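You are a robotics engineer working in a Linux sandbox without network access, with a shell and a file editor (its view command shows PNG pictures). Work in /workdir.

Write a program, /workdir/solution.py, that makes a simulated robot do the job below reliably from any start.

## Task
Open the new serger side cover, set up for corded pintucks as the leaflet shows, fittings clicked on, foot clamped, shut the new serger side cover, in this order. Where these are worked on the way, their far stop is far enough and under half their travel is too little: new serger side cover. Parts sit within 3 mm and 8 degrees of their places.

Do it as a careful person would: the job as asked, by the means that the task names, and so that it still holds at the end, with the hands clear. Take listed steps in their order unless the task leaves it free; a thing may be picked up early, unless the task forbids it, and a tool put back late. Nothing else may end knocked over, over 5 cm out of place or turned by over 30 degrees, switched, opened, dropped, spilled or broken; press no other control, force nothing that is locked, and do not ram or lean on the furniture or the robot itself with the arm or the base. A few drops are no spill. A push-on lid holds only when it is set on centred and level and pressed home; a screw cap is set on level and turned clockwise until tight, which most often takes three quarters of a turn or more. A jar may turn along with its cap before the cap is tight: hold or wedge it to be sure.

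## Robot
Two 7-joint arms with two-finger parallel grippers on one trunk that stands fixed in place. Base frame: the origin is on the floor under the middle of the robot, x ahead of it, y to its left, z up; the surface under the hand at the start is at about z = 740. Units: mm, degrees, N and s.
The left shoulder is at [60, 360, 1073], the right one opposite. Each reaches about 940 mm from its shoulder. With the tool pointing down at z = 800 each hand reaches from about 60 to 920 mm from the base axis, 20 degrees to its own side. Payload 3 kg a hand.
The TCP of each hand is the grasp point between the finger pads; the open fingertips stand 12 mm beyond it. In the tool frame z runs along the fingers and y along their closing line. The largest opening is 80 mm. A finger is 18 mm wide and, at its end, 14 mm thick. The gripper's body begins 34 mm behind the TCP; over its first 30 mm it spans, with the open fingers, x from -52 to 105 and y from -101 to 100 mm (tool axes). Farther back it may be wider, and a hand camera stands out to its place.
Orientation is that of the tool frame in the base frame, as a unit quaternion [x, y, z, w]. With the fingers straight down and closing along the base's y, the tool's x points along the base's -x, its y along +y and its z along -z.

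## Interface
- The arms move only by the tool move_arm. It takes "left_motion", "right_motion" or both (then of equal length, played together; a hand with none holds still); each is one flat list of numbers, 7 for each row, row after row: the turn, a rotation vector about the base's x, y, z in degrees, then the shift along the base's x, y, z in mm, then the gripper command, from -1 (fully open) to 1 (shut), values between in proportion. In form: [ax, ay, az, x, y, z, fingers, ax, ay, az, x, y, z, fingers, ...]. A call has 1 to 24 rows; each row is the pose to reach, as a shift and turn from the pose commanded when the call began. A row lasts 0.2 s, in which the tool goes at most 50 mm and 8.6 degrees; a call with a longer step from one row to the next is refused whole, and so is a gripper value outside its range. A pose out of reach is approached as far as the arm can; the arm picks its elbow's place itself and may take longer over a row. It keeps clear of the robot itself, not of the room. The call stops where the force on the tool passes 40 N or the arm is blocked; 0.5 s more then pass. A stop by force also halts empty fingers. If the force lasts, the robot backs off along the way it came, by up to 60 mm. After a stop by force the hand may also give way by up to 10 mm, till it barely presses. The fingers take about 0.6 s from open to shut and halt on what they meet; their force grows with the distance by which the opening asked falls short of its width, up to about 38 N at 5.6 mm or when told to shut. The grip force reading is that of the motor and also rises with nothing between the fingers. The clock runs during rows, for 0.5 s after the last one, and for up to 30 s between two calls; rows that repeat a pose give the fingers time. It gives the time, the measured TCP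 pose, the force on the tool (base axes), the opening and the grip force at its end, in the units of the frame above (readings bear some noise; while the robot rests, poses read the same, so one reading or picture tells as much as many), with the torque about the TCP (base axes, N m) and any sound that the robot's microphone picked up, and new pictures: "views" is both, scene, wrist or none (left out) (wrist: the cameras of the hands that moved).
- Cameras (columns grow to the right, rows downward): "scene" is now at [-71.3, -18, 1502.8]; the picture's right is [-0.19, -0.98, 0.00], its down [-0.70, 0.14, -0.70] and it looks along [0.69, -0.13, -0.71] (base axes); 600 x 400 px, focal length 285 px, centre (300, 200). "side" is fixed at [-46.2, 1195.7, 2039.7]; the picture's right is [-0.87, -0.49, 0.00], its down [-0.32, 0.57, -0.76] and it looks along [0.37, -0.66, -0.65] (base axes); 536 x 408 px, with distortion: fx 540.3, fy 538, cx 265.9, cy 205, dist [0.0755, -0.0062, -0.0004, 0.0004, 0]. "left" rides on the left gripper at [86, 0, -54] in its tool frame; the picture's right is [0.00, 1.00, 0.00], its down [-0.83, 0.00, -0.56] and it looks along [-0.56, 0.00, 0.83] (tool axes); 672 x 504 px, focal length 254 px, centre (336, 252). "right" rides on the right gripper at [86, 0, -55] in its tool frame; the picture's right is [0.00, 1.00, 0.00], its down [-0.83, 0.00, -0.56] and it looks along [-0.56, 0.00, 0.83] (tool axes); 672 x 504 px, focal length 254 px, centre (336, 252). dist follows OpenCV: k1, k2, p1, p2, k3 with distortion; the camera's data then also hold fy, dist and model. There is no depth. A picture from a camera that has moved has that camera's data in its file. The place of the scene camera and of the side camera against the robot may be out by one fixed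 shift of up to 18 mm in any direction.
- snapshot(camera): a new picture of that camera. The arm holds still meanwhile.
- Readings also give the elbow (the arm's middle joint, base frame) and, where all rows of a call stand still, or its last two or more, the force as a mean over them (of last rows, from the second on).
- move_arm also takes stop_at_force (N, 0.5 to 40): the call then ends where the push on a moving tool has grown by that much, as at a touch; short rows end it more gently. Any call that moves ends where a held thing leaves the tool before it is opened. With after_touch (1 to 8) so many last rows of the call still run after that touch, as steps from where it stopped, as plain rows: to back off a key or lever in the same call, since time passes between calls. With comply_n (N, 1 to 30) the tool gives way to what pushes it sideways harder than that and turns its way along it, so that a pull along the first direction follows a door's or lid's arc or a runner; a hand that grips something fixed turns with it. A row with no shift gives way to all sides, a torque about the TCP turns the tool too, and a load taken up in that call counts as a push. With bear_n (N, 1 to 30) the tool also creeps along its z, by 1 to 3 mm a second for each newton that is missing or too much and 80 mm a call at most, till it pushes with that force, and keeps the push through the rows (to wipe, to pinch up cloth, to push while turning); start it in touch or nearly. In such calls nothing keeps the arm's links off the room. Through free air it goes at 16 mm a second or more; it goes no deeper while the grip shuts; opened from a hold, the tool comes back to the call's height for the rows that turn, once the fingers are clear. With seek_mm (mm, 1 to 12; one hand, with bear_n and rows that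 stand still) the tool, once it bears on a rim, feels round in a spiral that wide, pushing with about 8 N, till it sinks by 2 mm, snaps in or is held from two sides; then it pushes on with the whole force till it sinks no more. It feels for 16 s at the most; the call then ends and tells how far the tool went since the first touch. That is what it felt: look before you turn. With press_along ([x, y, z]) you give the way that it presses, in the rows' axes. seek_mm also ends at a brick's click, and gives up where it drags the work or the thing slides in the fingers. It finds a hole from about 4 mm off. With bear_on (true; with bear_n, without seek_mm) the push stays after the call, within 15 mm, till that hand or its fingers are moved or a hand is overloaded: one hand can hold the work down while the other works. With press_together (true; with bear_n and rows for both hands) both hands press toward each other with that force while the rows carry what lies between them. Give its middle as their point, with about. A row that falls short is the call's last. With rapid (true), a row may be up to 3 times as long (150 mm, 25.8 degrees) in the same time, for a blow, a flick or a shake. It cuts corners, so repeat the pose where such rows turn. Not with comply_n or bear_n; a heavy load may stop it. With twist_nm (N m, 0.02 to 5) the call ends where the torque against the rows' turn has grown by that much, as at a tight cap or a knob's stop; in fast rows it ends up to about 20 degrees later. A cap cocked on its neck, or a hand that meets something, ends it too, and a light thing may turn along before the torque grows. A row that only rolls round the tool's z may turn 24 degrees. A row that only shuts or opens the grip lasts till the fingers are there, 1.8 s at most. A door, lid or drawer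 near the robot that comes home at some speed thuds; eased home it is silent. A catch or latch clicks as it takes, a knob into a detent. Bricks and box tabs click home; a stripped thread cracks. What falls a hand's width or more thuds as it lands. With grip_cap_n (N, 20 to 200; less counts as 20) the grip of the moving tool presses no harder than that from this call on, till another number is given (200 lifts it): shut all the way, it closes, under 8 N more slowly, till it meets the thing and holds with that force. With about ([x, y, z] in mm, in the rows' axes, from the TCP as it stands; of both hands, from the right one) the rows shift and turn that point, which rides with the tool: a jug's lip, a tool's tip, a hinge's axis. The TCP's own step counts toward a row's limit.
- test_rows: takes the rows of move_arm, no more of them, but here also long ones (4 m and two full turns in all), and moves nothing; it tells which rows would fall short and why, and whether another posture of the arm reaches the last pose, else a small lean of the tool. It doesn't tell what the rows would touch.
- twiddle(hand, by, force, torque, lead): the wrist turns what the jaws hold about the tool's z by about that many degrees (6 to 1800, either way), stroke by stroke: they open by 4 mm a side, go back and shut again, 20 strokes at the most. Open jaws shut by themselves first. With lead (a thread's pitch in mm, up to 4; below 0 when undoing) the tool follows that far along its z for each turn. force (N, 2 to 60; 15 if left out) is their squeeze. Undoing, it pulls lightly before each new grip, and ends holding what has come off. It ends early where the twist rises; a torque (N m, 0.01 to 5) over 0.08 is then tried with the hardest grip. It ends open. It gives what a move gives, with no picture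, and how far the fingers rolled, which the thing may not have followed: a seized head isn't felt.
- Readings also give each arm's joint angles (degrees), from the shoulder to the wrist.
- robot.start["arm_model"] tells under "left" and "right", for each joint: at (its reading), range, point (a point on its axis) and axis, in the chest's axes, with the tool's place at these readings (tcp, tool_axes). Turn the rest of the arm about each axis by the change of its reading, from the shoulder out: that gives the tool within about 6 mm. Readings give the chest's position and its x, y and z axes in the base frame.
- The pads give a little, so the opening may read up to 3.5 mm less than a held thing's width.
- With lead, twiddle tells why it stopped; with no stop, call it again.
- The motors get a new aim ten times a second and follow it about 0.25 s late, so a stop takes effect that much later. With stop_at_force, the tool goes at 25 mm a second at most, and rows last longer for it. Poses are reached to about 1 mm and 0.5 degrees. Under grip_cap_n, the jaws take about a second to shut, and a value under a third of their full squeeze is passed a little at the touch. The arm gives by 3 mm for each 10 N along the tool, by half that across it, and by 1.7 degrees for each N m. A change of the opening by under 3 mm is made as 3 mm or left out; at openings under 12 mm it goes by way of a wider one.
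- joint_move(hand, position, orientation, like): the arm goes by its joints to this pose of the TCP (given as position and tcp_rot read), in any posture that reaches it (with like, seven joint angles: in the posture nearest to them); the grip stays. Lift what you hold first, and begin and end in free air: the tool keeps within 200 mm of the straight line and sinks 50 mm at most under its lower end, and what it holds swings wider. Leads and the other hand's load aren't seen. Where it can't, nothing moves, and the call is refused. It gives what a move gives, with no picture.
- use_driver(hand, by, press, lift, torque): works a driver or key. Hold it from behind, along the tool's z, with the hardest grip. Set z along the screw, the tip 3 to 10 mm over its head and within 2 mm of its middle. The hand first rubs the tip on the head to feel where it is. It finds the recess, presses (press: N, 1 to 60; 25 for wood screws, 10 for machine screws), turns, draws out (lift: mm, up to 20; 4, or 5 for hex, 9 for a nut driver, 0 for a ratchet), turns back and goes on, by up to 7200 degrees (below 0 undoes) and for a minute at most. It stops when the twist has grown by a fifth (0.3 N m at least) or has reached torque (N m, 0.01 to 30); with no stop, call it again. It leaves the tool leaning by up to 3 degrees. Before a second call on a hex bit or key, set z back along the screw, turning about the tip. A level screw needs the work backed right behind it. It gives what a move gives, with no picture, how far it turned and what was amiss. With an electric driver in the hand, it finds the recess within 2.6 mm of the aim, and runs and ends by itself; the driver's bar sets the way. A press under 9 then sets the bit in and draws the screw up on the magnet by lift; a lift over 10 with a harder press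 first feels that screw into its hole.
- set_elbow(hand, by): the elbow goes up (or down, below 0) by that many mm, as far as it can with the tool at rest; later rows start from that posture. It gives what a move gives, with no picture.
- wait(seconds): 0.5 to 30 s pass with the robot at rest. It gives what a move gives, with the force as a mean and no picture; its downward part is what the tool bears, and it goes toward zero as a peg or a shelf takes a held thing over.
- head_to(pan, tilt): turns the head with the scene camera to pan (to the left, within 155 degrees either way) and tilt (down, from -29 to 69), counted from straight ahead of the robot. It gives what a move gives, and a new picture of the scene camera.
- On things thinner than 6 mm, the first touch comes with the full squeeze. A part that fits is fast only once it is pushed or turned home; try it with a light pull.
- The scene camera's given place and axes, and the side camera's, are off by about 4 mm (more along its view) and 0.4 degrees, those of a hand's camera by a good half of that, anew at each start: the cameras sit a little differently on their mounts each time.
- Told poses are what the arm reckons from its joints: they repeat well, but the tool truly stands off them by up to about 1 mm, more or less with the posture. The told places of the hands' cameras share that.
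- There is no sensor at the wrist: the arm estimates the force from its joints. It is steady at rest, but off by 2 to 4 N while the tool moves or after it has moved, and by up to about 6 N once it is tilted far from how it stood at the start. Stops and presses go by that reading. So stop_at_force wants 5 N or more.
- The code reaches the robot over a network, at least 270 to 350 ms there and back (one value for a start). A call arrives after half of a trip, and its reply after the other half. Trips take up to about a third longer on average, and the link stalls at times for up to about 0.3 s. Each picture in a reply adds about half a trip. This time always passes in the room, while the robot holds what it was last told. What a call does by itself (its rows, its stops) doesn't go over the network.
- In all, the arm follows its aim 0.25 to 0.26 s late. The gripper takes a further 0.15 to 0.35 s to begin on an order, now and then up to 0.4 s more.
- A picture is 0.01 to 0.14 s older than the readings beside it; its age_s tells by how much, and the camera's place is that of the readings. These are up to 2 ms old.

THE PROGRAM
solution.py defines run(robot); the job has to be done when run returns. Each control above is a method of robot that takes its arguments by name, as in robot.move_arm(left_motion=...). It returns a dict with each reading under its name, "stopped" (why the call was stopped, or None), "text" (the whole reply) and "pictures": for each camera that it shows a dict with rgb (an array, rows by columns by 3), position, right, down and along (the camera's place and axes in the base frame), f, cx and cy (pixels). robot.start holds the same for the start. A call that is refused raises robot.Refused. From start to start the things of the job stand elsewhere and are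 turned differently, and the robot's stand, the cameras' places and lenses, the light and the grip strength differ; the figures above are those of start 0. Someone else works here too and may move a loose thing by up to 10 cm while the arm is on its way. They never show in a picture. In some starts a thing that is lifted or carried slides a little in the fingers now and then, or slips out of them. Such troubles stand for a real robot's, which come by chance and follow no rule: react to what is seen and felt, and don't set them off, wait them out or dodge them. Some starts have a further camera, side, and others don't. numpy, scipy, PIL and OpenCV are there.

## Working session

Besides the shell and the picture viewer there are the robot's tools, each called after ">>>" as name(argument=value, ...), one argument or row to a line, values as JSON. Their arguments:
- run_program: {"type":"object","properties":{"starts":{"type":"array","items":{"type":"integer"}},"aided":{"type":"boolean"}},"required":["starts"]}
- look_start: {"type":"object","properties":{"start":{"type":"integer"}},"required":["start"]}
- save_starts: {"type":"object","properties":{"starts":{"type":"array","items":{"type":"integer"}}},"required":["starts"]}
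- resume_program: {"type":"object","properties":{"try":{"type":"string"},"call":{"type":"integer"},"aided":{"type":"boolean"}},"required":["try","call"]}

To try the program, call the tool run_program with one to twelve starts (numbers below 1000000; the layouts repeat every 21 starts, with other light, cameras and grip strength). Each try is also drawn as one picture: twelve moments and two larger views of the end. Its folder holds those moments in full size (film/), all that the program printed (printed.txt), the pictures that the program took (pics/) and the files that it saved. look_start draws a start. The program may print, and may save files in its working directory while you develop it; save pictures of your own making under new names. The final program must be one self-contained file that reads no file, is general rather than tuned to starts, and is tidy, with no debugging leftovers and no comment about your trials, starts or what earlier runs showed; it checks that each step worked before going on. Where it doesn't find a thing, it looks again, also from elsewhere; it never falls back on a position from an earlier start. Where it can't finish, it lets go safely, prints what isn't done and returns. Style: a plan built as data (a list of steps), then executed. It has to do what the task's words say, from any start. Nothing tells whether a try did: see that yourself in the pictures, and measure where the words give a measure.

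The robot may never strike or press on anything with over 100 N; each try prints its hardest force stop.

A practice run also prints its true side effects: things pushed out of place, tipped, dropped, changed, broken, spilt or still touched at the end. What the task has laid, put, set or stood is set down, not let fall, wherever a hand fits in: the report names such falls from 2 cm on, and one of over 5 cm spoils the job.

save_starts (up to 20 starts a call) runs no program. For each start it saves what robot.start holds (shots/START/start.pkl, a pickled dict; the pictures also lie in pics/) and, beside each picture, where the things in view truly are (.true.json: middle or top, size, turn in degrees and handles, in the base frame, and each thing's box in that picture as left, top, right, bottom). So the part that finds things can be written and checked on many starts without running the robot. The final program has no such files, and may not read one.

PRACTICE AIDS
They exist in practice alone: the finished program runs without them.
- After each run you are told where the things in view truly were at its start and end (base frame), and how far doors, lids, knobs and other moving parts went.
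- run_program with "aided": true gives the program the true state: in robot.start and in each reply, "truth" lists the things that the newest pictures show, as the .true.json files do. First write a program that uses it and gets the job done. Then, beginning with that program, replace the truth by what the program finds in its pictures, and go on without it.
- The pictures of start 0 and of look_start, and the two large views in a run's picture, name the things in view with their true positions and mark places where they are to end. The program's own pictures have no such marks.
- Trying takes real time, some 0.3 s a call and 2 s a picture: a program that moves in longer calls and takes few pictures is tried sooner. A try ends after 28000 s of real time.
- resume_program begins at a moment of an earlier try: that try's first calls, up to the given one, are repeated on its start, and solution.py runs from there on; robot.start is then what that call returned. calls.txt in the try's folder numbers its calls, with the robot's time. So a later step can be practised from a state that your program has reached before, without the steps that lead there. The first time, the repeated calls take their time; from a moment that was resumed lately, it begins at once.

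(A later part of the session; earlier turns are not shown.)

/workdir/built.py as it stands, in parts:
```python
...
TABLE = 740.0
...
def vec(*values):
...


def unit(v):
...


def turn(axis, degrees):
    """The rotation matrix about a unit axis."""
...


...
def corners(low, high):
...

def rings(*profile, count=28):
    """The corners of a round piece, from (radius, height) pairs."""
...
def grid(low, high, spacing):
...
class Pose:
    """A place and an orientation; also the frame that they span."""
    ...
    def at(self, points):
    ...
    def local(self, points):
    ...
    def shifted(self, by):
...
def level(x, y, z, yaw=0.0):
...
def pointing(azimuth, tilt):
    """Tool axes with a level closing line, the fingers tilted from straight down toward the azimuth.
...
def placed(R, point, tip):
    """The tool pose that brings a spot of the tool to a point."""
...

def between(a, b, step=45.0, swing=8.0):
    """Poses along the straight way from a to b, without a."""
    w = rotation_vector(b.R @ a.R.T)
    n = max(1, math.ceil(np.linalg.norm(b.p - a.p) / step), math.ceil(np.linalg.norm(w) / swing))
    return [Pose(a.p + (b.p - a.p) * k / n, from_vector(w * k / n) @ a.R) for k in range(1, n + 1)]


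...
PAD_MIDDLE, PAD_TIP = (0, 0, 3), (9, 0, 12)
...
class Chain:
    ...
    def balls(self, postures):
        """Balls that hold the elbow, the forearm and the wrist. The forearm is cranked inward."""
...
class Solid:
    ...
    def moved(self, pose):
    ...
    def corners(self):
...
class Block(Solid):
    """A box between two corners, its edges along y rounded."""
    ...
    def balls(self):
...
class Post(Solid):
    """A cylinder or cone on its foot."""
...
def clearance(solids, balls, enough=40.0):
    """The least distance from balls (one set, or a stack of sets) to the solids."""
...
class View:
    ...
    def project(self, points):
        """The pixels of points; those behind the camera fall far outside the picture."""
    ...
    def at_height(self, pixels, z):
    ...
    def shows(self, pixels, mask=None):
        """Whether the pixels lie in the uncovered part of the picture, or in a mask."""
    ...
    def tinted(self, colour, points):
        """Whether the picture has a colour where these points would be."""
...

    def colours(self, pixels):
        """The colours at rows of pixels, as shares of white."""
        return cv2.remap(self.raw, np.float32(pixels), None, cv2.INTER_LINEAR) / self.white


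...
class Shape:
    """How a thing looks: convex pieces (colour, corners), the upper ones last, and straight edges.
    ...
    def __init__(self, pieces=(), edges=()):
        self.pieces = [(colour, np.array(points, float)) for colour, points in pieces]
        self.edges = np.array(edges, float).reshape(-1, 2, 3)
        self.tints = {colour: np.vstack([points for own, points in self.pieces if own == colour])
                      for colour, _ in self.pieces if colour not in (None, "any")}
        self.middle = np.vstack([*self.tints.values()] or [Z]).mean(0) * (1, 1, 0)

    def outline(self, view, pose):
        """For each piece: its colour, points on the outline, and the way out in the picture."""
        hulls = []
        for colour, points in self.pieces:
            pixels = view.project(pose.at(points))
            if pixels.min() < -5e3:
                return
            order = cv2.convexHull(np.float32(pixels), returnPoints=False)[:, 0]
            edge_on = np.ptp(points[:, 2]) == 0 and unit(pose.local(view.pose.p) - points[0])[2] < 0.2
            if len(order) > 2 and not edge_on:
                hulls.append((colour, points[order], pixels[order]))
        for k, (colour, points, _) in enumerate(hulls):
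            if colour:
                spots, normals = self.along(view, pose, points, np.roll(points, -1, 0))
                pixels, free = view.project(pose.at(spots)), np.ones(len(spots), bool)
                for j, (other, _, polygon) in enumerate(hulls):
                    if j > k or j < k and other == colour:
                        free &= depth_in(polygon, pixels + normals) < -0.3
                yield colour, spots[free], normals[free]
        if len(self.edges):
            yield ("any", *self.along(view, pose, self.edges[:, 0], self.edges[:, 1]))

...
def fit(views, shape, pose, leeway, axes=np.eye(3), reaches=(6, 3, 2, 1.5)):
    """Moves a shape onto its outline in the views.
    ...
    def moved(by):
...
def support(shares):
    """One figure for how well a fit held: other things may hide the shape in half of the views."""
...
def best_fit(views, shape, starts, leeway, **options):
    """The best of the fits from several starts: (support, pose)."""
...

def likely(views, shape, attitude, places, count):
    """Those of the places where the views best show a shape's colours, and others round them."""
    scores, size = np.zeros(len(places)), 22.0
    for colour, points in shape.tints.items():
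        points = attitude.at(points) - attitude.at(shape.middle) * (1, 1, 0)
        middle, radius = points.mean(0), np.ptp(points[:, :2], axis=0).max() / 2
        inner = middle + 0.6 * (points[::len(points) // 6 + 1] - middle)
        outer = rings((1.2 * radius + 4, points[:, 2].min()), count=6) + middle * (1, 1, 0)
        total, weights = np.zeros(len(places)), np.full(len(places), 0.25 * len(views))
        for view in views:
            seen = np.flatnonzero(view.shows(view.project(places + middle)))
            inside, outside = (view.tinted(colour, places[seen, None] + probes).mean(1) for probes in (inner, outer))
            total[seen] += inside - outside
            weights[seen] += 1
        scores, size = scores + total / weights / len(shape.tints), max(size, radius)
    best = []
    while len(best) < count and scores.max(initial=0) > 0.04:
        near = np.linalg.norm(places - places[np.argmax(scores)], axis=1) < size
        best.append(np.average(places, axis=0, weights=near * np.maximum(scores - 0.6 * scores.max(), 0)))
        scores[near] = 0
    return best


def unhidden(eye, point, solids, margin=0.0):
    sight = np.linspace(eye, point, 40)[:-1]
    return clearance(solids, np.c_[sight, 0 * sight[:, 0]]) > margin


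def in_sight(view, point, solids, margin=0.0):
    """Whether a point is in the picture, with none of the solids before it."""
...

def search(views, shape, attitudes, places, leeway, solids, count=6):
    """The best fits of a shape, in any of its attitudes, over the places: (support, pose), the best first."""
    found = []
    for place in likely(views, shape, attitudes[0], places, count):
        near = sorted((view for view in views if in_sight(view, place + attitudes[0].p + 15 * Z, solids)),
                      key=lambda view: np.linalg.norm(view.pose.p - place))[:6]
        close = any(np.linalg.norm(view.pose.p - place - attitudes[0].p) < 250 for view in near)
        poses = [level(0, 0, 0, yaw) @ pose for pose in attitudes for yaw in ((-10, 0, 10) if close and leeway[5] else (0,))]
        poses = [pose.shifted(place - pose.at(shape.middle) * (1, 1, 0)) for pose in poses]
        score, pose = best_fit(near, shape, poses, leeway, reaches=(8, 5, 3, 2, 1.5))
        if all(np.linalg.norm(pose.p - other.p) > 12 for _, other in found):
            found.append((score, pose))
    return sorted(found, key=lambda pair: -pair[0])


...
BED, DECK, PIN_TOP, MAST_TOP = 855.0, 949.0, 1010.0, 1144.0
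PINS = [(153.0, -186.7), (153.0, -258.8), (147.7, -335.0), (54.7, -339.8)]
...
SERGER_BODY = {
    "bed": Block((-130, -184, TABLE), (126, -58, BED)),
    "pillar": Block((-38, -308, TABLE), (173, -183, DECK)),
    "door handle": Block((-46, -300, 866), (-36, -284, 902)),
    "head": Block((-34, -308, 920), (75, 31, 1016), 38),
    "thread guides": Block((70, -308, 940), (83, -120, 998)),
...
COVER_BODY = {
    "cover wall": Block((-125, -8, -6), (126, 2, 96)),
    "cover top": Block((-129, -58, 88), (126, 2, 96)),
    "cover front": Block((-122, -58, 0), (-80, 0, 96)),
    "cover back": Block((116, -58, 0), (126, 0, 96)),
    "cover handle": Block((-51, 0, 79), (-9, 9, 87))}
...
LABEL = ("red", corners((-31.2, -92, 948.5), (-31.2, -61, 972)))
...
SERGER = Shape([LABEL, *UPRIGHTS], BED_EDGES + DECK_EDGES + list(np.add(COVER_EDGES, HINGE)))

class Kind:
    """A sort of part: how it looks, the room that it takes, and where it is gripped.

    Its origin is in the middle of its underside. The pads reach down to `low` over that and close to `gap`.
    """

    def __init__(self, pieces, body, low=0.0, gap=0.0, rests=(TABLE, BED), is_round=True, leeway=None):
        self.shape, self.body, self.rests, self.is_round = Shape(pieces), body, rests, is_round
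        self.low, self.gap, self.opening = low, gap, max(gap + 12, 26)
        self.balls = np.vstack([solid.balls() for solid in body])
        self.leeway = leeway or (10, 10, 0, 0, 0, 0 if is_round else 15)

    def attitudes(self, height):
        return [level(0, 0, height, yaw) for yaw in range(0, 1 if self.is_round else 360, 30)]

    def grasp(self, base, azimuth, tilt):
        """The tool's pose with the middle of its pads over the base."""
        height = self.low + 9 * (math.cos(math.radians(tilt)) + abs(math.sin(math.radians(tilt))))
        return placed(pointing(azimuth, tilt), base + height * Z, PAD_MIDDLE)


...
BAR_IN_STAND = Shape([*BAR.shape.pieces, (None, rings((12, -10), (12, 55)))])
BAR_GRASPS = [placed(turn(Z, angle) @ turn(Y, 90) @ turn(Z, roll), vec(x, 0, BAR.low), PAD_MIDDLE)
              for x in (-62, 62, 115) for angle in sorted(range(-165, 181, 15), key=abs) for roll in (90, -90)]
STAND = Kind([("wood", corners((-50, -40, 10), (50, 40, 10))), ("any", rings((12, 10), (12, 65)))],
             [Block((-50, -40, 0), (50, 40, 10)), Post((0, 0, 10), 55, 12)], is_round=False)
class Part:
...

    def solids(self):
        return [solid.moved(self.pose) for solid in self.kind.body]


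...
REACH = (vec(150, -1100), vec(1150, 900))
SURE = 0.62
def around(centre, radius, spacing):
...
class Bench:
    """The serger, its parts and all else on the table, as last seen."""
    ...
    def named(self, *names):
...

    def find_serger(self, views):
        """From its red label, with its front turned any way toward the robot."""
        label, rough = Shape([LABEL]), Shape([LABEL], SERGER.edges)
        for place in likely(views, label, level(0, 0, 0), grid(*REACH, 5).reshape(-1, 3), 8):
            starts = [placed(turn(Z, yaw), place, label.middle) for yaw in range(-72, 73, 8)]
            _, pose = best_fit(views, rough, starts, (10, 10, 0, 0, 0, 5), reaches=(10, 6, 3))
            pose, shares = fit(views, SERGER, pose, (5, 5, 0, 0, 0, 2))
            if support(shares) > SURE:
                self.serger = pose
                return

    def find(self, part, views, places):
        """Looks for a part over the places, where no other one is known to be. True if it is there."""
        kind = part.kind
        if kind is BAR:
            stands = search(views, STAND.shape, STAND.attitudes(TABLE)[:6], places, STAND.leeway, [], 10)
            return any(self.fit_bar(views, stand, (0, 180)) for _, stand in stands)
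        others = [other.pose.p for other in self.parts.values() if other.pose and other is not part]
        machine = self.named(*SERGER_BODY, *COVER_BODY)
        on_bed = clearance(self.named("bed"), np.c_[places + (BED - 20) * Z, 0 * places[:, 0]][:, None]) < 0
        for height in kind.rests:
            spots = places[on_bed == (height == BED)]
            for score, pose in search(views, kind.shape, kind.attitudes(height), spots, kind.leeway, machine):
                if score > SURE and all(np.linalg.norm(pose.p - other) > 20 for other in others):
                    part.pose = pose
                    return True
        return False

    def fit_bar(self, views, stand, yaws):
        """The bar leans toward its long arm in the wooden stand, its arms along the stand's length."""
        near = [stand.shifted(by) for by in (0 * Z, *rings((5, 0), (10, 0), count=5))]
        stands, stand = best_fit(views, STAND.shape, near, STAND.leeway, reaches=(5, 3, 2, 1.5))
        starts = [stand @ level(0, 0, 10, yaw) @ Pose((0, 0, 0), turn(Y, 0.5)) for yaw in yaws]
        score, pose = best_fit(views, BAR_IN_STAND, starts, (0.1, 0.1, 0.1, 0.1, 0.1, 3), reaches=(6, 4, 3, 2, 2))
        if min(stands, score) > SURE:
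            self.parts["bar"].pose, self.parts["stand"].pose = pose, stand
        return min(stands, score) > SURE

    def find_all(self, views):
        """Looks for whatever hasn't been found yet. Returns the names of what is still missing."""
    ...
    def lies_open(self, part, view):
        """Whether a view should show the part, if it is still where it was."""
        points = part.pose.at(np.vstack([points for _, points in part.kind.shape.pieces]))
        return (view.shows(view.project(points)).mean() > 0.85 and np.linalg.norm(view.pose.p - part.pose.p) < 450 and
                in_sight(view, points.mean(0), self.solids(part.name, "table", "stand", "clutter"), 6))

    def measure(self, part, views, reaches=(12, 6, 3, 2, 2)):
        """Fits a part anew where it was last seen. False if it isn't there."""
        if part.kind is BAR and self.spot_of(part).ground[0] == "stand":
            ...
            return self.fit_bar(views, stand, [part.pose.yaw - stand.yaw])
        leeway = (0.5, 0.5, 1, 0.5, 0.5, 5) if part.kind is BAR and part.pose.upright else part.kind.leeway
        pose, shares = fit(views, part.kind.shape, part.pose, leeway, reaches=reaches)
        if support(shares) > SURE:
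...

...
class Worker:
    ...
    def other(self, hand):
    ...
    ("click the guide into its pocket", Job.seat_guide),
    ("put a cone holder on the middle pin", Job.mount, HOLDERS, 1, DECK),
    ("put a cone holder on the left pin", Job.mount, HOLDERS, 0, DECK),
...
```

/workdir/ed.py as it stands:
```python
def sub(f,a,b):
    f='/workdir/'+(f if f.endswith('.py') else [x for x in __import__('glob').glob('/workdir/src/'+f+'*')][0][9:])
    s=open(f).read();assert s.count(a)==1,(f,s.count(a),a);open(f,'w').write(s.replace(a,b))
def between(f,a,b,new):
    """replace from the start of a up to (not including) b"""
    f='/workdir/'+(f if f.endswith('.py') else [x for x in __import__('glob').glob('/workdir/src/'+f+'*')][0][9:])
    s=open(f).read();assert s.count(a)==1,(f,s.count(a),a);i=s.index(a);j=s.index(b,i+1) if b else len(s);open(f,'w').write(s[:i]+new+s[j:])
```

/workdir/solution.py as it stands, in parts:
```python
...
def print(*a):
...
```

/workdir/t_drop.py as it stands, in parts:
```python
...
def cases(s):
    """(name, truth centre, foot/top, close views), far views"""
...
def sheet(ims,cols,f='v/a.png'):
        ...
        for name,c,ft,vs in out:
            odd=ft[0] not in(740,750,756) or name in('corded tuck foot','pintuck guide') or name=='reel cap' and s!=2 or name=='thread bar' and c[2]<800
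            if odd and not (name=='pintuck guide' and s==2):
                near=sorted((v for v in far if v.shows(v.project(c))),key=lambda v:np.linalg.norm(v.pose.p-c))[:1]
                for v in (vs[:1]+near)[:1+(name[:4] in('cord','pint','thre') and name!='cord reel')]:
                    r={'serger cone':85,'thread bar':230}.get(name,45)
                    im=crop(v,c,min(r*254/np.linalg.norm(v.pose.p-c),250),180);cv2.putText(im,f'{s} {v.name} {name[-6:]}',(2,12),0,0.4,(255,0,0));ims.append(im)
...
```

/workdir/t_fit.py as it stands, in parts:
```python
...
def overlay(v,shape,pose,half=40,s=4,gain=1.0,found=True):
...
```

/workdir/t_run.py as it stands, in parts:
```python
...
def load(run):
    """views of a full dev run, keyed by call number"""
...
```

View /workdir/v/a.png

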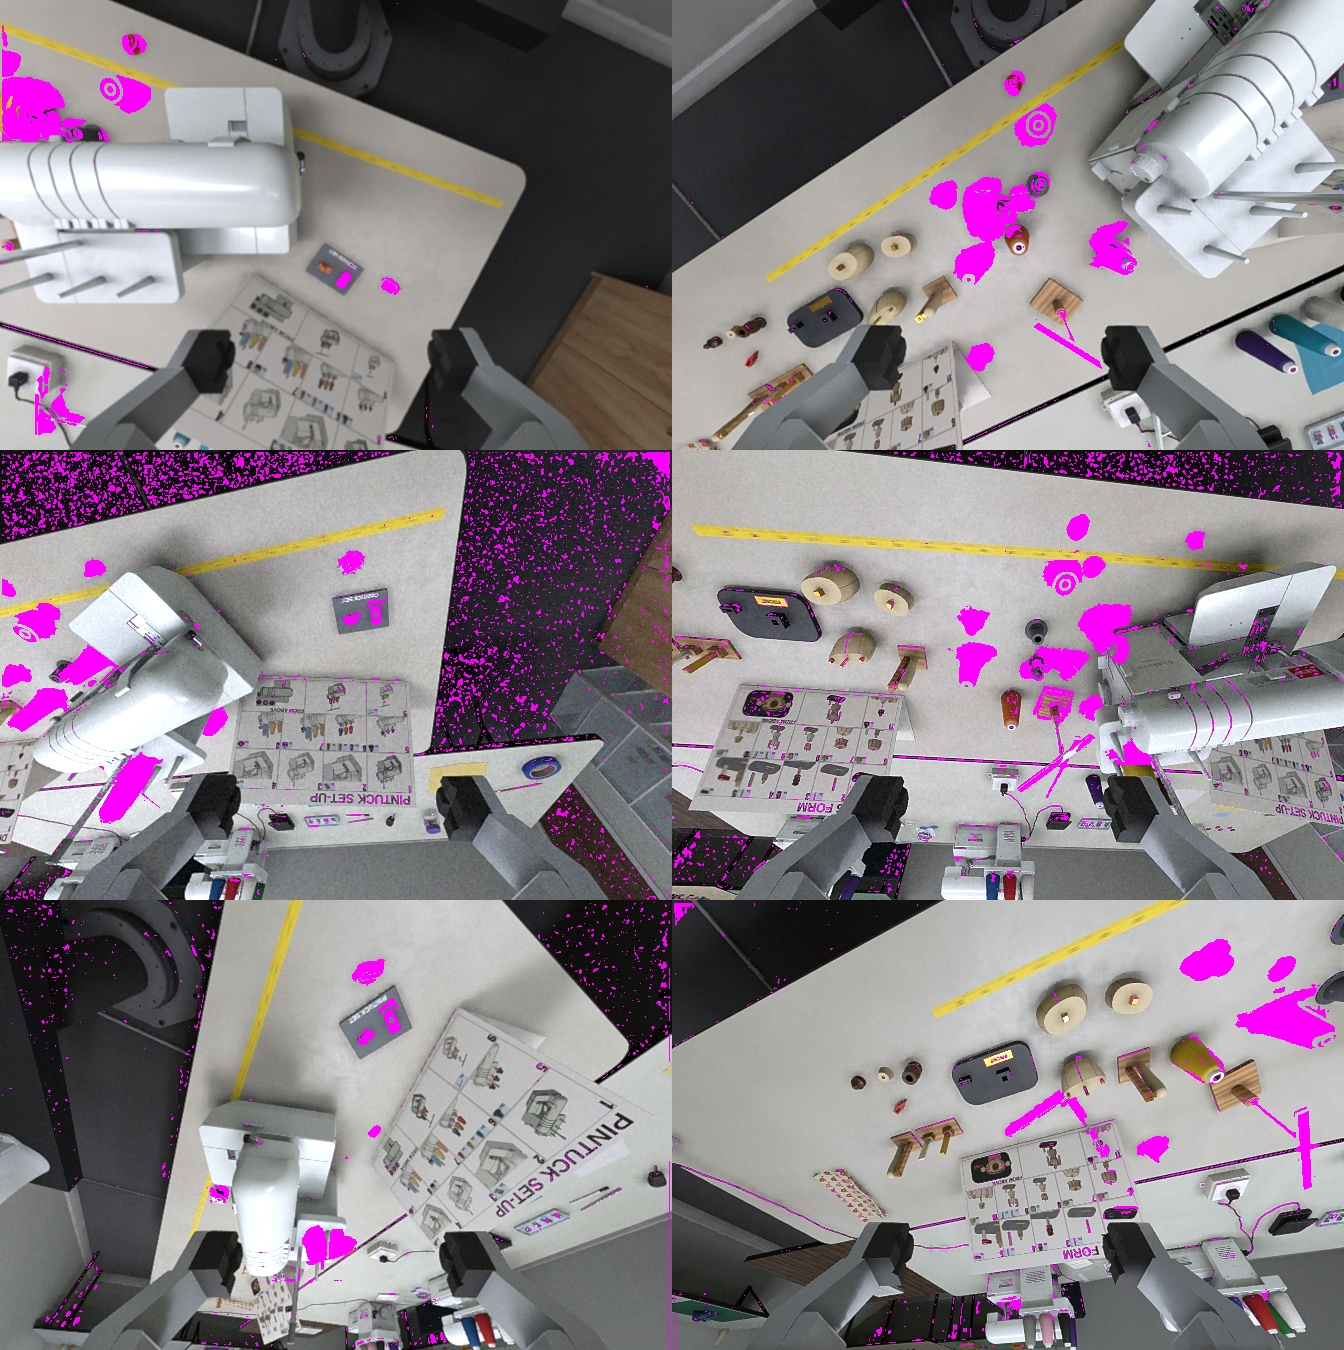

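```bash
cd /workdir && cp -r src /tmp/src_041 && cat > e_tmp.py <<'E'
from ed import *
sub('e_eye','''    def colours(self, pixels):''','''    def compare(self, earlier):
        """Marks as "new" what stands out in this view, but didn't in an earlier one from the same place."""
        def standing_out(rgb):
            rgb = cv2.GaussianBlur(np.float32(rgb), (0, 0), 0.8)
            return np.abs(rgb - cv2.medianBlur(np.uint8(np.clip(rgb * 200, 0, 255)), 61) / 200).max(-1)
        pixels = np.moveaxis(np.indices(self.clear.shape)[::-1], 0, -1)
        before = earlier.colours(earlier.project(self.at_height(pixels, TABLE)))
        rise = standing_out(self.raw / self.white) - ndimage.maximum_filter(standing_out(before), 3)
        self.masks["new"] = (rise > 0.04) & self.clear

    def colours(self, pixels):''')
between('f_fit','        self.tints = {','    def outline(','''        self.corners = np.vstack([points for _, points in self.pieces] or [self.edges[:, 0]])
        self.middle = (self.corners.min(0) + self.corners.max(0)) / 2

''')
sub('f_fit','''        for colour, points in self.pieces:
            pixels = view''','''        eye = pose.local(view.pose.p)
        for colour, points in self.pieces if eye[2] > self.middle[2] else self.pieces[::-1]:
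            pixels = view''')
sub('f_fit','unit(pose.local(view.pose.p) - points[0])[2]','unit(eye - points[0])[2]')
between('f_fit','def likely(','def unhidden(','''def agreement(views, colour, points, places):
    """How well the views show a colour on a piece, and others round it, with the piece shifted to each of the places."""
    middle, radius = points.mean(0), np.linalg.norm((points - points.mean(0))[:, :2], axis=1).max()
    inner = middle + 0.6 * (points[::len(points) // 8 + 1] - middle)
    outer = rings((1.2 * radius + 4, points[:, 2].min()), count=6) + middle * (1, 1, 0)
    total, weights = np.zeros(len(places)), np.full(len(places), 0.25 * len(views))
    for view in views:
        seen = np.flatnonzero(view.shows(view.project(places + middle)))
        inside, outside = (view.tinted(colour, places[seen, None] + probes).mean(1) for probes in (inner, outer))
        total[seen] += inside - outside
        weights[seen] += 1
    return total / weights


def likely(views, shape, attitudes, places, count):
    """For those of the places where a shape's colours, or something new, show best: the likeliest poses there."""
    compared = [view for view in views if "new" in view.masks]
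    signs = [(views, colour, points) for colour, points in shape.pieces if colour not in (None, "any")]
    signs = [(compared, "new", points) for colour, points in shape.pieces[:2] if colour and compared] + signs
    if not signs:
        return []
    anchor = signs[0][2].mean(0)
    attitudes = [attitude.shifted(-attitude.at(anchor) * (1, 1, 0)) for attitude in attitudes]
    places = places[sum(view.tinted(colour, places + attitudes[0].at(anchor)) * 1
                        for some, colour, _ in signs for view in some) > (len(views) > 3)]
    scores = np.array([np.mean([agreement(some, colour, attitude.at(points), places) for some, colour, points in signs], 0)
                       for attitude in attitudes])
    groups, size = [], np.clip(np.ptp(shape.corners, axis=0).max() / 2, 22, 40)
    while len(groups) < count and scores.max(initial=0) > 0.04:
        near = np.linalg.norm(places - places[np.argmax(scores.max(0))], axis=1) < size
        tops = scores[:, near].max(1)
        groups.append([attitudes[k].shifted(np.average(places[near], 0, np.maximum(scores[k, near] - 0.6 * tops[k], 0)))
                       for k in np.argsort(-tops)[:12] if tops[k] > 0.3 * tops.max()])
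        scores[:, near] = 0
    return groups


''')
between('f_fit','def search(',None,'''def search(views, shape, groups, leeway, solids):
    """The best fit of a shape from each group of poses: (support, pose), the best first."""
    found = []
    for poses in groups:
        middle = poses[0].at(shape.middle)
        near = sorted((view for view in views if in_sight(view, middle + 10 * Z, solids)),
                      key=lambda view: np.linalg.norm(view.pose.p - middle))[:6]
        if len(poses) > 1 and any(np.linalg.norm(view.pose.p - middle) < 250 for view in near):
            poses = [spun(pose, yaw, pose.at(shape.middle)) for pose in poses for yaw in (-10, 0, 10)]
        found.append(best_fit(near, shape, poses, leeway, reaches=(8, 5, 3, 2, 1.5)))
    return sorted(found, key=lambda pair: -pair[0])
''')
sub('a_math','''def between(a''','''def spun(pose, degrees, centre):
    """A pose turned about the upright line through a point."""
    return Pose(centre, turn(Z, degrees)) @ pose.shifted(-centre)


def between(a''')
between('g_parts','class Kind:','STEM = ','''class Grasp(Pose):
    """The tool's pose in a part's frame, with the middle of its pads at a point; the fingers close to a gap."""

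    def __init__(self, R, point, gap, cost=0.0, tip=PAD_MIDDLE):
        super().__init__(placed(R, vec(*point), tip).p, R)
        self.gap, self.opening, self.cost = gap, max(gap + 12, 26), cost


def grasps_round(point, closing, gap):
    """Grasps from all sides round a closing line, deep ones and shallow ones."""
    across = {"x": turn(Z, 90), "y": np.eye(3), "z": turn(X, 90)}[closing]
    return [Grasp(across @ turn(Y, pitch) @ turn(Z, roll), point, gap, 0.3 * short, (0, 0, 3 + short))
            for short in (0, 4, 8) for pitch in range(0, 360, 10) for roll in (0, 180)]


def grasps_from_above(gap, *lows):
    """Grasps on a round part whose pads reach down to one of the heights; the deepest and straightest come first."""
    grasps = [Grasp(pointing(0, tilt), (low + 9 * np.abs(turn(Y, tilt)[2]).sum()) * Z, gap, 0.04 * abs(tilt) + 3 * k)
              for k, low in enumerate(lows) for tilt in sorted(range(-60, 61, 10), key=lambda tilt: abs(tilt - 1))]
    return sorted(grasps, key=lambda grasp: grasp.cost)


class Kind:
    """A sort of part: how it looks, the room that it takes, and how it is gripped when it stands and when it lies.

    Its origin is in the middle of its underside. `falls` are the turns in which it can come to lie;
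    let go at a lean of up to `steady`, it rocks back onto its underside.
    """

    def __init__(self, pieces, body, grasps=(), falls=(), fall_grasps=(), steady=0, is_round=True, heights=()):
        self.shape, self.body, self.grasps, self.fall_grasps = Shape(pieces), body, grasps, fall_grasps
        self.falls, self.steady, self.is_round, self.heights = falls, steady, is_round, (*heights, TABLE)
        self.balls = np.vstack([solid.balls() for solid in body])

    def resting(self, R, point):
        """Its pose when it is turned so, with its middle over a point and its lowest spot level with it."""
        lowest = (self.balls[:, :3] @ R[2] - self.balls[:, 3]).min()
        return Pose(point - R @ self.shape.middle * (1, 1, 0) - lowest * Z, R)

    def attitudes(self, R, height):
        step = 360 if self.is_round and abs(R[2, 2]) > 0.99 else 5 if self is BAR else 30
        return [self.resting(turn(Z, yaw) @ R, height * Z) for yaw in range(0, 360, step)]

    def leeway(self, pose):
        return (10, 10, 0, 0, 0, 0 if self.is_round else 15) if pose.upright else (10, 10, 2, 3, 3, 15)


def cone_kind(colour):
    return Kind([(colour, rings((27.7, 8), (18, 100), (16.5, 104))), (None, rings((12, 103), (12, 113))),
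                 ("any", rings((5.8, 113.5)))],
                [Post((0, 0, 0), 103, 27.5, 17), Post((0, 0, 103), 9, 12)], grasps_from_above(39, 73, 82),
                [turn(Y, 96)], grasps_round((0, 0, 88), "y", 39), 8)


HOLDER = Kind([("grey", rings((24.7, 0), (24.7, 4))), ("grey", rings((16, 4), (12.7, 44))), ("black", rings((7.2, 44.4)))],
              [Post((0, 0, 0), 4, 25), Post((0, 0, 4), 40, 16, 12.5)], grasps_from_above(27, 20, 30),
              [turn(Y, 107), turn(Y, 180)], grasps_round((0, 0, 30), "y", 27) + grasps_round((0, 0, 2), "y", 49), 36)
REEL = Kind([("purple", rings((19, 3), (19, 33))), ("any", rings((21, 33), (21, 36))), ("black", rings((7, 36)))],
            [Post((0, 0, 0), 36, 21)], grasps_from_above(41, 20, 26),
            [turn(Y, 90)], grasps_round((0, 0, 28), "y", 41), 30)
CAP = Kind([("red", rings((17, 0), (17, 3))), ("red", rings((10, 3), (10, 12)))],
           [Post((0, 0, 0), 3, 17), Post((0, 0, 3), 9, 10)], grasps_from_above(19, 4.2),
           [turn(Y, 180)], grasps_round((0, 0, 1.5), "y", 33), 60)
FOOT = Kind([("any", np.vstack([corners((-9.3, -8, 0), (9.3, 16, 2.4)), corners((-9.3, -20.8, 5), (9.3, -20.8, 6.6))])),
             ("orange", corners((-8.5, 14.2, 4.9), (8.5, 20.1, 4.9)))],
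            [Block((-9.3, -21, 0), (9.3, 21, 8))], [],
            [turn(Y, 180), turn(Y, 90), turn(Y, -90)], grasps_round((0, 6, 2), "x", 18) + grasps_round((0, 0, 4), "y", 41),
            55, False, (760.0,))
GUIDE = Kind([("orange", np.vstack([corners((-5, -5.7, 2), (15, 5.7, 2)), corners((-1, -5.7, 5.4), (8.5, 5.7, 5.4))])),
              ("orange", corners((-15, -6, 0), (15, 6, 2))),
              ("orange", rings((4.9, -4.3), (4.9, 4.3))[:, (0, 2, 1)] + (4, 0, 10.3))],
             [Block((-15, -6, 0), (15, 6, 3)), Block((-1, -5, 3), (9, 5, 15))], [],
             [turn(Y, -143), turn(Y, 122), turn(X, 90), turn(X, -90)],
             grasps_round((3.5, 0, 6), "y", 11) + grasps_round((0, 0, 1), "x", 29), 40, False, (756.0,))
BAR_GRASPS = [grasp for x in (-62, 62, 115) for grasp in grasps_round((x, 0, 174.3), "z", 8)]
BAR = Kind([("any", corners((-88, -7, 170.5), (170, 7, 178))), ("any", rings((3, 0), (3, 170.5)))],
           [Post((0, 0, 0), 169, 3), Block((-89, -7, 170), (171, 21, 178))], BAR_GRASPS,
           [turn(X, 88.7), turn(X, -84)], BAR_GRASPS, is_round=False)
''')
between('g_parts','BAR_GRASPS = [placed(','STAND = ','')
between('h_bench','    def find_serger(','    def fit_bar(','''    def find_serger(self, views):
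        """From its red label, with its front turned any way toward the robot."""
        label, rough = Shape([LABEL]), Shape([LABEL], SERGER.edges)
        for pose, in likely(views, label, [level(0, 0, 0)], grid(*REACH, 5).reshape(-1, 3), 8):
            starts = [spun(pose, yaw, pose.at(label.middle)) for yaw in range(-72, 73, 8)]
            _, pose = best_fit(views, rough, starts, (10, 10, 0, 0, 0, 5), reaches=(10, 6, 3))
            pose, shares = fit(views, SERGER, pose, (5, 5, 0, 0, 0, 2))
            if support(shares) > SURE:
                self.serger = pose
                return

    def sightings(self, kind, views, places, turns, heights, count=6):
        """Where a kind of part seems to rest over the places, in these turns: (support, pose), the best first."""
        found, machine = [], self.named(*SERGER_BODY, *COVER_BODY)
        for R, height in itertools.product(turns, heights):
            ledges = self.named("deck") if height > BED else self.named("bed", "cover top")
            raised = clearance(ledges, np.c_[places + (np.clip(height, BED, DECK) - 4) * Z, 0 * places[:, 0]][:, None]) < 0
            attitudes = kind.attitudes(R, height)
            groups = likely(views, kind.shape, attitudes, places[raised == (height >= BED)], count)
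            found += search(views, kind.shape, groups, kind.leeway(attitudes[0]), machine)
        return sorted(found, key=lambda pair: -pair[0] - 0.04 * pair[1].upright)

    def find(self, part, views, places, fallen=False):
        """Looks for a part over the places, where no other one is known to be. True if it is there."""
        kind, upright = part.kind, [np.eye(3)]
        if kind is BAR and not fallen:
            return any(self.fit_bar(views, stand, (0, 180)) for _, stand in self.sightings(STAND, views, places, upright, [TABLE], 10))
        found = self.sightings(kind, views, places, upright * (kind is not BAR), kind.heights)
        if fallen:
            found += self.sightings(kind, views, places, kind.falls, [TABLE], 4)
            found += self.sightings(kind, views, places, upright * (kind is not BAR) + kind.falls, [BED, DECK], 2)
        others = [other.middle() for other in self.parts.values() if other.pose and other is not part]
        for score, pose in sorted(found, key=lambda pair: -pair[0] - 0.04 * pair[1].upright):
            if score > SURE and all(np.linalg.norm(pose.at(kind.shape.middle) - other) > 20 for other in others):
                part.pose = pose
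                return True
        return False

''')
sub('g_parts','''    def solids(self):
        return [solid.moved(self.pose)''','''    def middle(self):
        return self.pose.at(self.kind.shape.middle)

    def solids(self):
        return [solid.moved(self.pose)''')
sub('h_bench','best_fit(views, STAND.shape, near, STAND.leeway,','best_fit(views, STAND.shape, near, STAND.leeway(stand),')
sub('h_bench','else part.kind.leeway','else part.kind.leeway(part.pose)')
sub('h_bench','points = part.pose.at(np.vstack([points for _, points in part.kind.shape.pieces]))','points = part.pose.at(part.kind.shape.corners)')
E
python e_tmp.py && cat > t_find.py <<'E'
from t_drop import *
import time
NAME={'cone holder':'holder','serger cone':'cone','cord reel':'reel','reel cap':'cap','corded tuck foot':'foot','pintuck guide':'guide','thread bar':'bar'}
def lean(p): return round(math.degrees(math.acos(np.clip(p.R[2,2],-1,1))))
for s in map(int,sys.argv[1:]):
    rig,F,out,far,V=cases(s);old=[V[n] for n in V.ns[:11]]
    for v in far: v.compare(min(old,key=lambda o:np.linalg.norm(o.pose.p-v.pose.p)))
    b=Bench();b.serger=F
    print('==',s,[(NAME[n],c.tolist(),ft[0]) for n,c,ft,_ in out if 0])
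    for p in b.parts.values():
        if p.kind is STAND: continue
        t=time.time();ok=b.find(p,far,around(F.at((0,-200,0)),800,5),True)
        if ok:
            T=min(((np.linalg.norm(c-p.middle()),c,ft) for n,c,ft,_ in out if NAME[n] in p.name),default=None,key=lambda x:x[0])
            sh=fit(far,p.kind.shape,p.pose,(0,)*6,reaches=(2,))[1]
            print(p.name,p.middle().round(),'lean',lean(p.pose),f'sup {support(sh):.2f}',T and (round(T[0]),T[2]),f'{time.time()-t:.0f}s')
        else: print(p.name,'NOT FOUND',f'{time.time()-t:.0f}s')
E
export OMP_NUM_THREADS=1; python -c "import dev"; (python t_find.py 2 12 > /tmp/a.txt 2>&1 & python t_find.py 7 13 > /tmp/b.txt 2>&1; wait); cat /tmp/a.txt /tmp/b.txt
```

```text
Still running in the background as job /tmp/bash_jobs.1000/77818138cefc (pid 9626).
```

```bash
cat /tmp/a.txt /tmp/b.txt; ps aux | grep t_find | head -3
```

```text
== 2 []
guide [732. 245. 764.] lean 0 sup 1.00 (1, [756.0, 771.0]) 42s
foot [728. 401. 745.] lean 179 sup 0.85 (4, [739.0, 749.0]) 17s
reel [ 644. -339.  761.] lean 90 sup 0.86 (2, [731.0, 790.0]) 11s
cap [ 444. -241.  746.] lean 0 sup 1.00 (1, [740.0, 752.0]) 1s
bar NOT FOUND 22s
holder 1 [ 930. -610.  762.] lean 0 sup 0.99 (1, [740.0, 784.0]) 22s
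holder 2 [ 634. -289.  762.] lean 0 sup 0.89 (0, [740.0, 784.0]) 23s
holder 3 NOT FOUND 21s
orange cone [ 709. -382.  801.] lean 0 sup 0.93 (5, [740.0, 852.0]) 3s
yellow cone [ 639. -418.  761.] lean 96 sup 0.92 (4, [723.0, 801.0]) 3s
blue cone [ 843. -223.  801.] lean 0 sup 0.90 (5, [740.0, 852.0]) 3s
== 12 []
guide NOT FOUND 64s
foot [ 789. -368.  745.] lean 178 sup 0.77 None 31s
reel [ 676. -269.  968.] lean 0 sup 0.80 (2, [949.0, 985.0]) 14s
cap [ 567. -290.  746.] lean 0 sup 0.73 (1, [740.0, 752.0]) 2s
bar NOT FOUND 37s
holder 1 [ 531. -463.  762.] lean 0 sup 1.00 (1, [740.0, 784.0]) 27s
holder 2 [ 461. -368.  762.] lean 0 sup 1.00 (1, [740.0, 784.0]) 28s
holder 3 [ 621. -494.  762.] lean 0 sup 0.89 (0, [740.0, 784.0]) 28s
orange cone [ 643. -433.  762.] lean 95 sup 0.96 (5, [717.0, 806.0]) 4s
yellow cone [ 690. -506.  801.] lean 0 sup 0.98 (5, [740.0, 852.0]) 4s
blue cone [ 633. -301.  762.] lean 94 sup 0.80 (5, [723.0, 801.0]) 4s
agent     9655  0.0  0.0   4320  2636 ?        S    21:24   0:00 grep t_find
```

```bash
sleep 60; cat /tmp/b.txt; kill -- -$(cat /tmp/bash_jobs.1000/77818138cefc/pid) 2>/dev/null; cd /workdir; export OMP_NUM_THREADS=1; cat > t_tmp.py <<'E'
from t_drop import *
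import time,cProfile,pstats
for s in (7,13):
    rig,F,out,far,V=cases(s);old=[V[n] for n in V.ns[:11]]
    for v in far: v.compare(min(old,key=lambda o:np.linalg.norm(o.pose.p-v.pose.p)))
    print([round(float(v.masks['new'].mean()),3) for v in far])
    places=around(F.at((0,-200,0)),800,5)
    print(len(places),(sum(v.tinted('new',places+744*Z)*1 for v in far)>1).sum(),(sum(v.tinted('grey',places+744*Z)*1 for v in far)>1).sum(),(sum(v.tinted('orange',places+744*Z)*1 for v in far)>1).sum())
E
python t_tmp.py
```

```text
== 7 []
guide [ 403. -128.  751.] lean 124 sup 0.96 (1, [733.0, 766.0]) 89s
foot [470. 349. 746.] lean 179 sup 0.86 (4, [739.0, 749.0]) 42s
reel [ 670. -287.  762.] lean 90 sup 0.76 (1, [737.0, 785.0]) 17s
cap [ 457. -290.  746.] lean 0 sup 0.83 (1, [740.0, 753.0]) 3s
bar NOT FOUND 57s
holder 1 [ 591. -375.  762.] lean 0 sup 1.00 (1, [740.0, 784.0]) 31s
holder 2 [ 660. -346.  762.] lean 0 sup 0.78 (0, [740.0, 784.0]) 34s
holder 3 NOT FOUND 33s
orange cone [ 789. -411.  801.] lean 0 sup 0.96 (5, [740.0, 852.0]) 5s
yellow cone [ 750. -165. 1010.] lean 0 sup 0.93 (5, [949.0, 1061.0]) 6s
blue cone [1160.   15.  801.] lean 0 sup 0.72 (384, [719.0, 806.0]) 5s
== 13 []
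guide [864. 212. 748.] lean 0 sup 0.79 (1, [740.0, 755.0]) 79s
foot [1030. -508.  750.] lean 90 sup 0.77 (1052, [740.0, 759.0]) 39s
reel [ 590. -234.  760.] lean 0 sup 0.88 (2, [740.0, 776.0]) 22s
cap [ 822. -133.  746.] lean 0 sup 0.98 (0, [740.0, 752.0]) 2s
bar NOT FOUND 55s
holder 1 [ 664. -247.  762.] lean 0 sup 0.99 (0, [740.0, 784.0]) 35s
holder 2 [ 756. -231.  762.] lean 0 sup 1.00 (1, [740.0, 784.0]) 32s
holder 3 [1052. -508.  756.] lean 108 sup 0.65 (9, [719.0, 799.0]) 35s
orange cone [854.  22. 971.] lean 97 sup 0.68 (4, [931.0, 1011.0]) 5s
yellow cone [ 785. -461.  801.] lean 0 sup 0.98 (5, [740.0, 852.0]) 5s
blue cone [ 645. -144.  801.] lean 0 sup 0.89 (5, [740.0, 852.0]) 4s
[0.026, 0.019, 0.017, 0.012, 0.013, 0.022, 0.023, 0.033, 0.026, 0.022, 0.026]
80381 4699 27638 627
[0.014, 0.021, 0.029, 0.01, 0.008, 0.018, 0.015, 0.02, 0.015, 0.035, 0.028]
80381 3429 31250 410
```

```bash
cd /workdir; export OMP_NUM_THREADS=1; cat > e_tmp.py <<'E'
from ed import *
sub('f_fit','''    places = places[sum(view.tinted(colour, places + attitudes[0].at(anchor)) * 1
                        for some, colour, _ in signs for view in some) > (len(views) > 3)]
''','''    for colour, some in {colour: some for some, colour, _ in signs[:1 + bool(compared)]}.items():
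        places = places[sum(view.tinted(colour, places + attitudes[0].at(anchor)) * 1 for view in some) > (len(some) > 3)]
''') if 0 else None
E
cat > t_tmp.py <<'E'
from t_drop import *
import time
ims=[]
for run,src in (('035_start1','035_start1'),('036_start1','035_start1'),('037_start1','035_start1'),('038_start3','038_start3')):
    try: rig,V,F,s=load(run);_,W,F,_=load(src)
    except Exception as e: print(run,e);continue
    old=[W[n] for n in W.ns[:11]];far=[V[n] for n in V.ns[-11:]]
    far=[v for v in far if min(np.linalg.norm(o.pose.p-v.pose.p) for o in old)<10]
    for v in far: v.compare(min(old,key=lambda o:np.linalg.norm(o.pose.p-v.pose.p)))
    b=Bench();b.serger=F;p=b.parts['bar'];t=time.time()
    f=b.sightings(BAR,far,around(F.at((100,-400,0)),500,4),BAR.falls,[TABLE],4)
    print(run,len(far),[(round(a,2),F.local(q.at((0,0,174))).round().tolist(),round(q.R[2,1],2)) for a,q in f[:4]],f'{time.time()-t:.0f}s')
    if f:
        q=f[0][1]
        for v in sorted((v for v in far if v.shows(v.project(q.p))),key=lambda v:np.linalg.norm(v.pose.p-q.p))[:3]:
            ims.append(overlay(v,BAR.shape,q,110,2))
sheet(ims,3)
E
python t_tmp.py
```

```text
035_start1 11 [(0.85, [92.0, -540.0, 764.0], np.float64(-0.99)), (0.64, [93.0, -539.0, 755.0], np.float64(1.0)), (0.62, [90.0, -532.0, 763.0], np.float64(-0.99)), (0.51, [86.0, -541.0, 759.0], np.float64(0.99))] 72s
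036_start1 [Errno 2] No such file or directory: '/workdir/runs/036_start1/views.pkl'
037_start1 [Errno 2] No such file or directory: '/workdir/runs/037_start1/views.pkl'
038_start3 11 [(0.3, [105.0, 52.0, 752.0], np.float64(-1.0)), (0.3, [-32.0, 77.0, 798.0], np.float64(0.95)), (0.28, [113.0, -476.0, 747.0], np.float64(1.0)), (0.28, [19.0, 58.0, 755.0], np.float64(-1.0))] 84s
```

View /workdir/v/a.png

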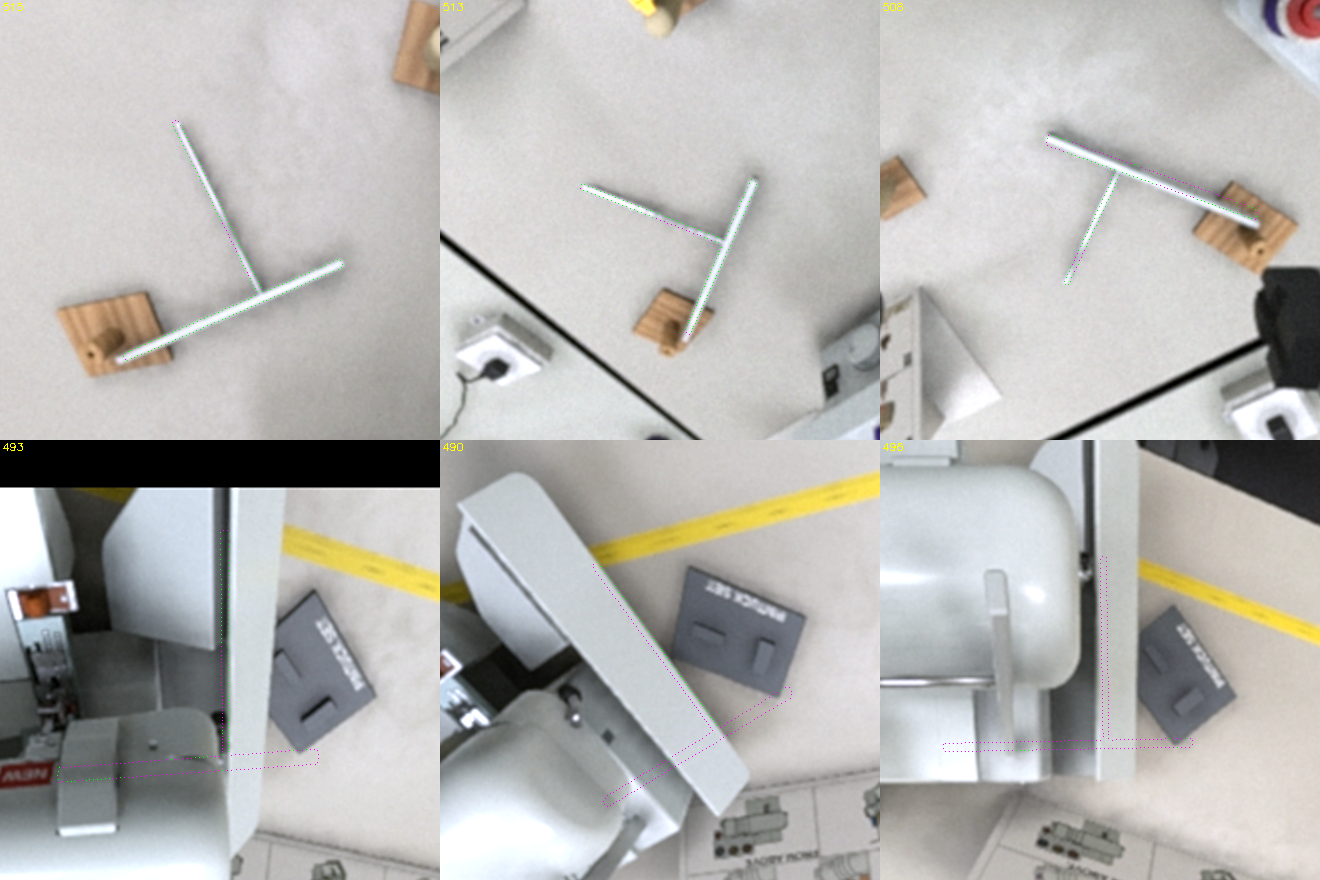

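```bash
cd /workdir; export OMP_NUM_THREADS=1; cat > t_tmp.py <<'E'
from t_drop import *
import time
def cloud(views,centre,known,thr):
    cells=(around(centre,420,5)[:,None]+np.arange(TABLE+4,1300,5.)[:,None]*Z).reshape(-1,3)
    votes=np.zeros(len(cells),np.int8)
    for v in views:
        m=np.uint8(v.masks['new'])
        for solid in known:
            px=v.project(solid.corners())
            if px.min()>-5e3: cv2.fillConvexPoly(m,cv2.convexHull(np.int32(px)),0)
        votes+=v.shows(v.project(cells),m>0)
    return cells[votes>=thr],votes
def tees(points,count=4):
    rng=np.random.default_rng(0);a,b,c=points[rng.integers(len(points),size=(3,20000))]
    along=(b-a)/(np.linalg.norm(b-a,axis=1,keepdims=True)+1e-9)
    joint=a+along*np.sum((c-a)*along,1,keepdims=True)
    stem=np.linalg.norm(joint-c,axis=1)
    ok=(stem>50)&(stem<180)&(np.linalg.norm(b-a,axis=1)>70)&(np.maximum(np.linalg.norm(a-joint,axis=1),np.linalg.norm(b-joint,axis=1))<175)
    along,joint,up=along[ok],joint[ok],unit((joint-c)[ok])
    pts=np.concatenate([joint[:,None]+along[:,None]*np.linspace(-85,165,18)[:,None],joint[:,None]-up[:,None]*np.linspace(15,170,12)[:,None]],1)
    sc=np.maximum(1-cKDTree(points).query(pts,distance_upper_bound=10)[0]/10,0).mean(1)
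    return [(sc[k],placed(np.c_[along[k],np.cross(up[k],along[k]),up[k]],joint[k],(0,0,174))) for k in np.argsort(-sc)[:count]],ok.sum()
ims=[]
for run in ('035_start1','038_start3','042_start13'):
    rig,V,F,s=load(run);b=Bench();b.serger=F;known=[]
    old=[V[n] for n in V.ns[:11]];far=[V[n] for n in V.ns[-11:]]
    if run[:3]=='042': far=cases(13)[3];centre=F.at((0,-700,0))
    else:
        centre=F.at((100,-380,0));b.cover=55
        for n,k,h in (('orange cone',0,953),('yellow cone',1,953),('blue cone',2,953),('holder 1',0,949),('holder 2',1,949),('holder 3',2,949),('reel',3,949),('cap',3,985)): b.parts[n].pose=F@level(*PINS[k],h)
        known=b.named(*b.parts,*COVER_BODY)
    for v in far: v.compare(min(old,key=lambda o:np.linalg.norm(o.pose.p-v.pose.p)))
    for thr in (3,4):
        t=time.time();pts,votes=cloud(far,centre,known,thr);T,n=tees(pts,8)
        near=[v for v in far if v.shows(v.project(T[0][1].at((0,0,150))))]
        sc,q=best_fit(near,BAR.shape,[p for _,p in T],(5,5,5,3,3,3),reaches=(6,4,3,2,1.5))
        print(run,thr,np.bincount(votes)[2:],n,[round(a,2) for a,_ in T[:3]],round(sc,2),F.local(q.at((0,0,174))).round(),q.R[2].round(2),f'{time.time()-t:.0f}s')
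    for v in sorted(near,key=lambda v:np.linalg.norm(v.pose.p-q.p))[:3]:
        im=overlay(v,BAR.shape,q,140,1.5) if 0 else overlay(v,BAR.shape,q,110,2);ims.append(im)
sheet(ims,3)
E
python t_tmp.py
```

```text
035_start1 3 [85846 26391  8643  2923  1369   822   439    37] 1374 [np.float64(0.74), np.float64(0.74), np.float64(0.74)] 0.27 [ 135. -187.  927.] [0.35 0.58 0.74] 3s
035_start1 4 [85846 26391  8643  2923  1369   822   439    37] 1123 [np.float64(0.71), np.float64(0.68), np.float64(0.68)] 0.71 [  92. -540.  761.] [ 0.09 -0.99  0.08] 3s
038_start3 3 [86798 17724  4005  1013   371   105    24] 1999 [np.float64(0.63), np.float64(0.63), np.float64(0.62)] 0.28 [ 127. -191.  936.] [-0.36 -0.71 -0.61] 3s
038_start3 4 [86798 17724  4005  1013   371   105    24] 1104 [np.float64(0.44), np.float64(0.43), np.float64(0.41)] 0.33 [  90. -214.  970.] [-0.06 -0.25  0.97] 3s
042_start13 3 [53099 13053  3062  1360   695   699   803    12] 695 [np.float64(0.65), np.float64(0.6), np.float64(0.55)] 0.66 [-131. -874.  757.] [-0.09 -0.94 -0.34] 3s
042_start13 4 [53099 13053  3062  1360   695   699   803    12] 542 [np.float64(0.68), np.float64(0.66), np.float64(0.54)] 0.83 [-120. -882.  749.] [ 0.    0.91 -0.41] 3s
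```

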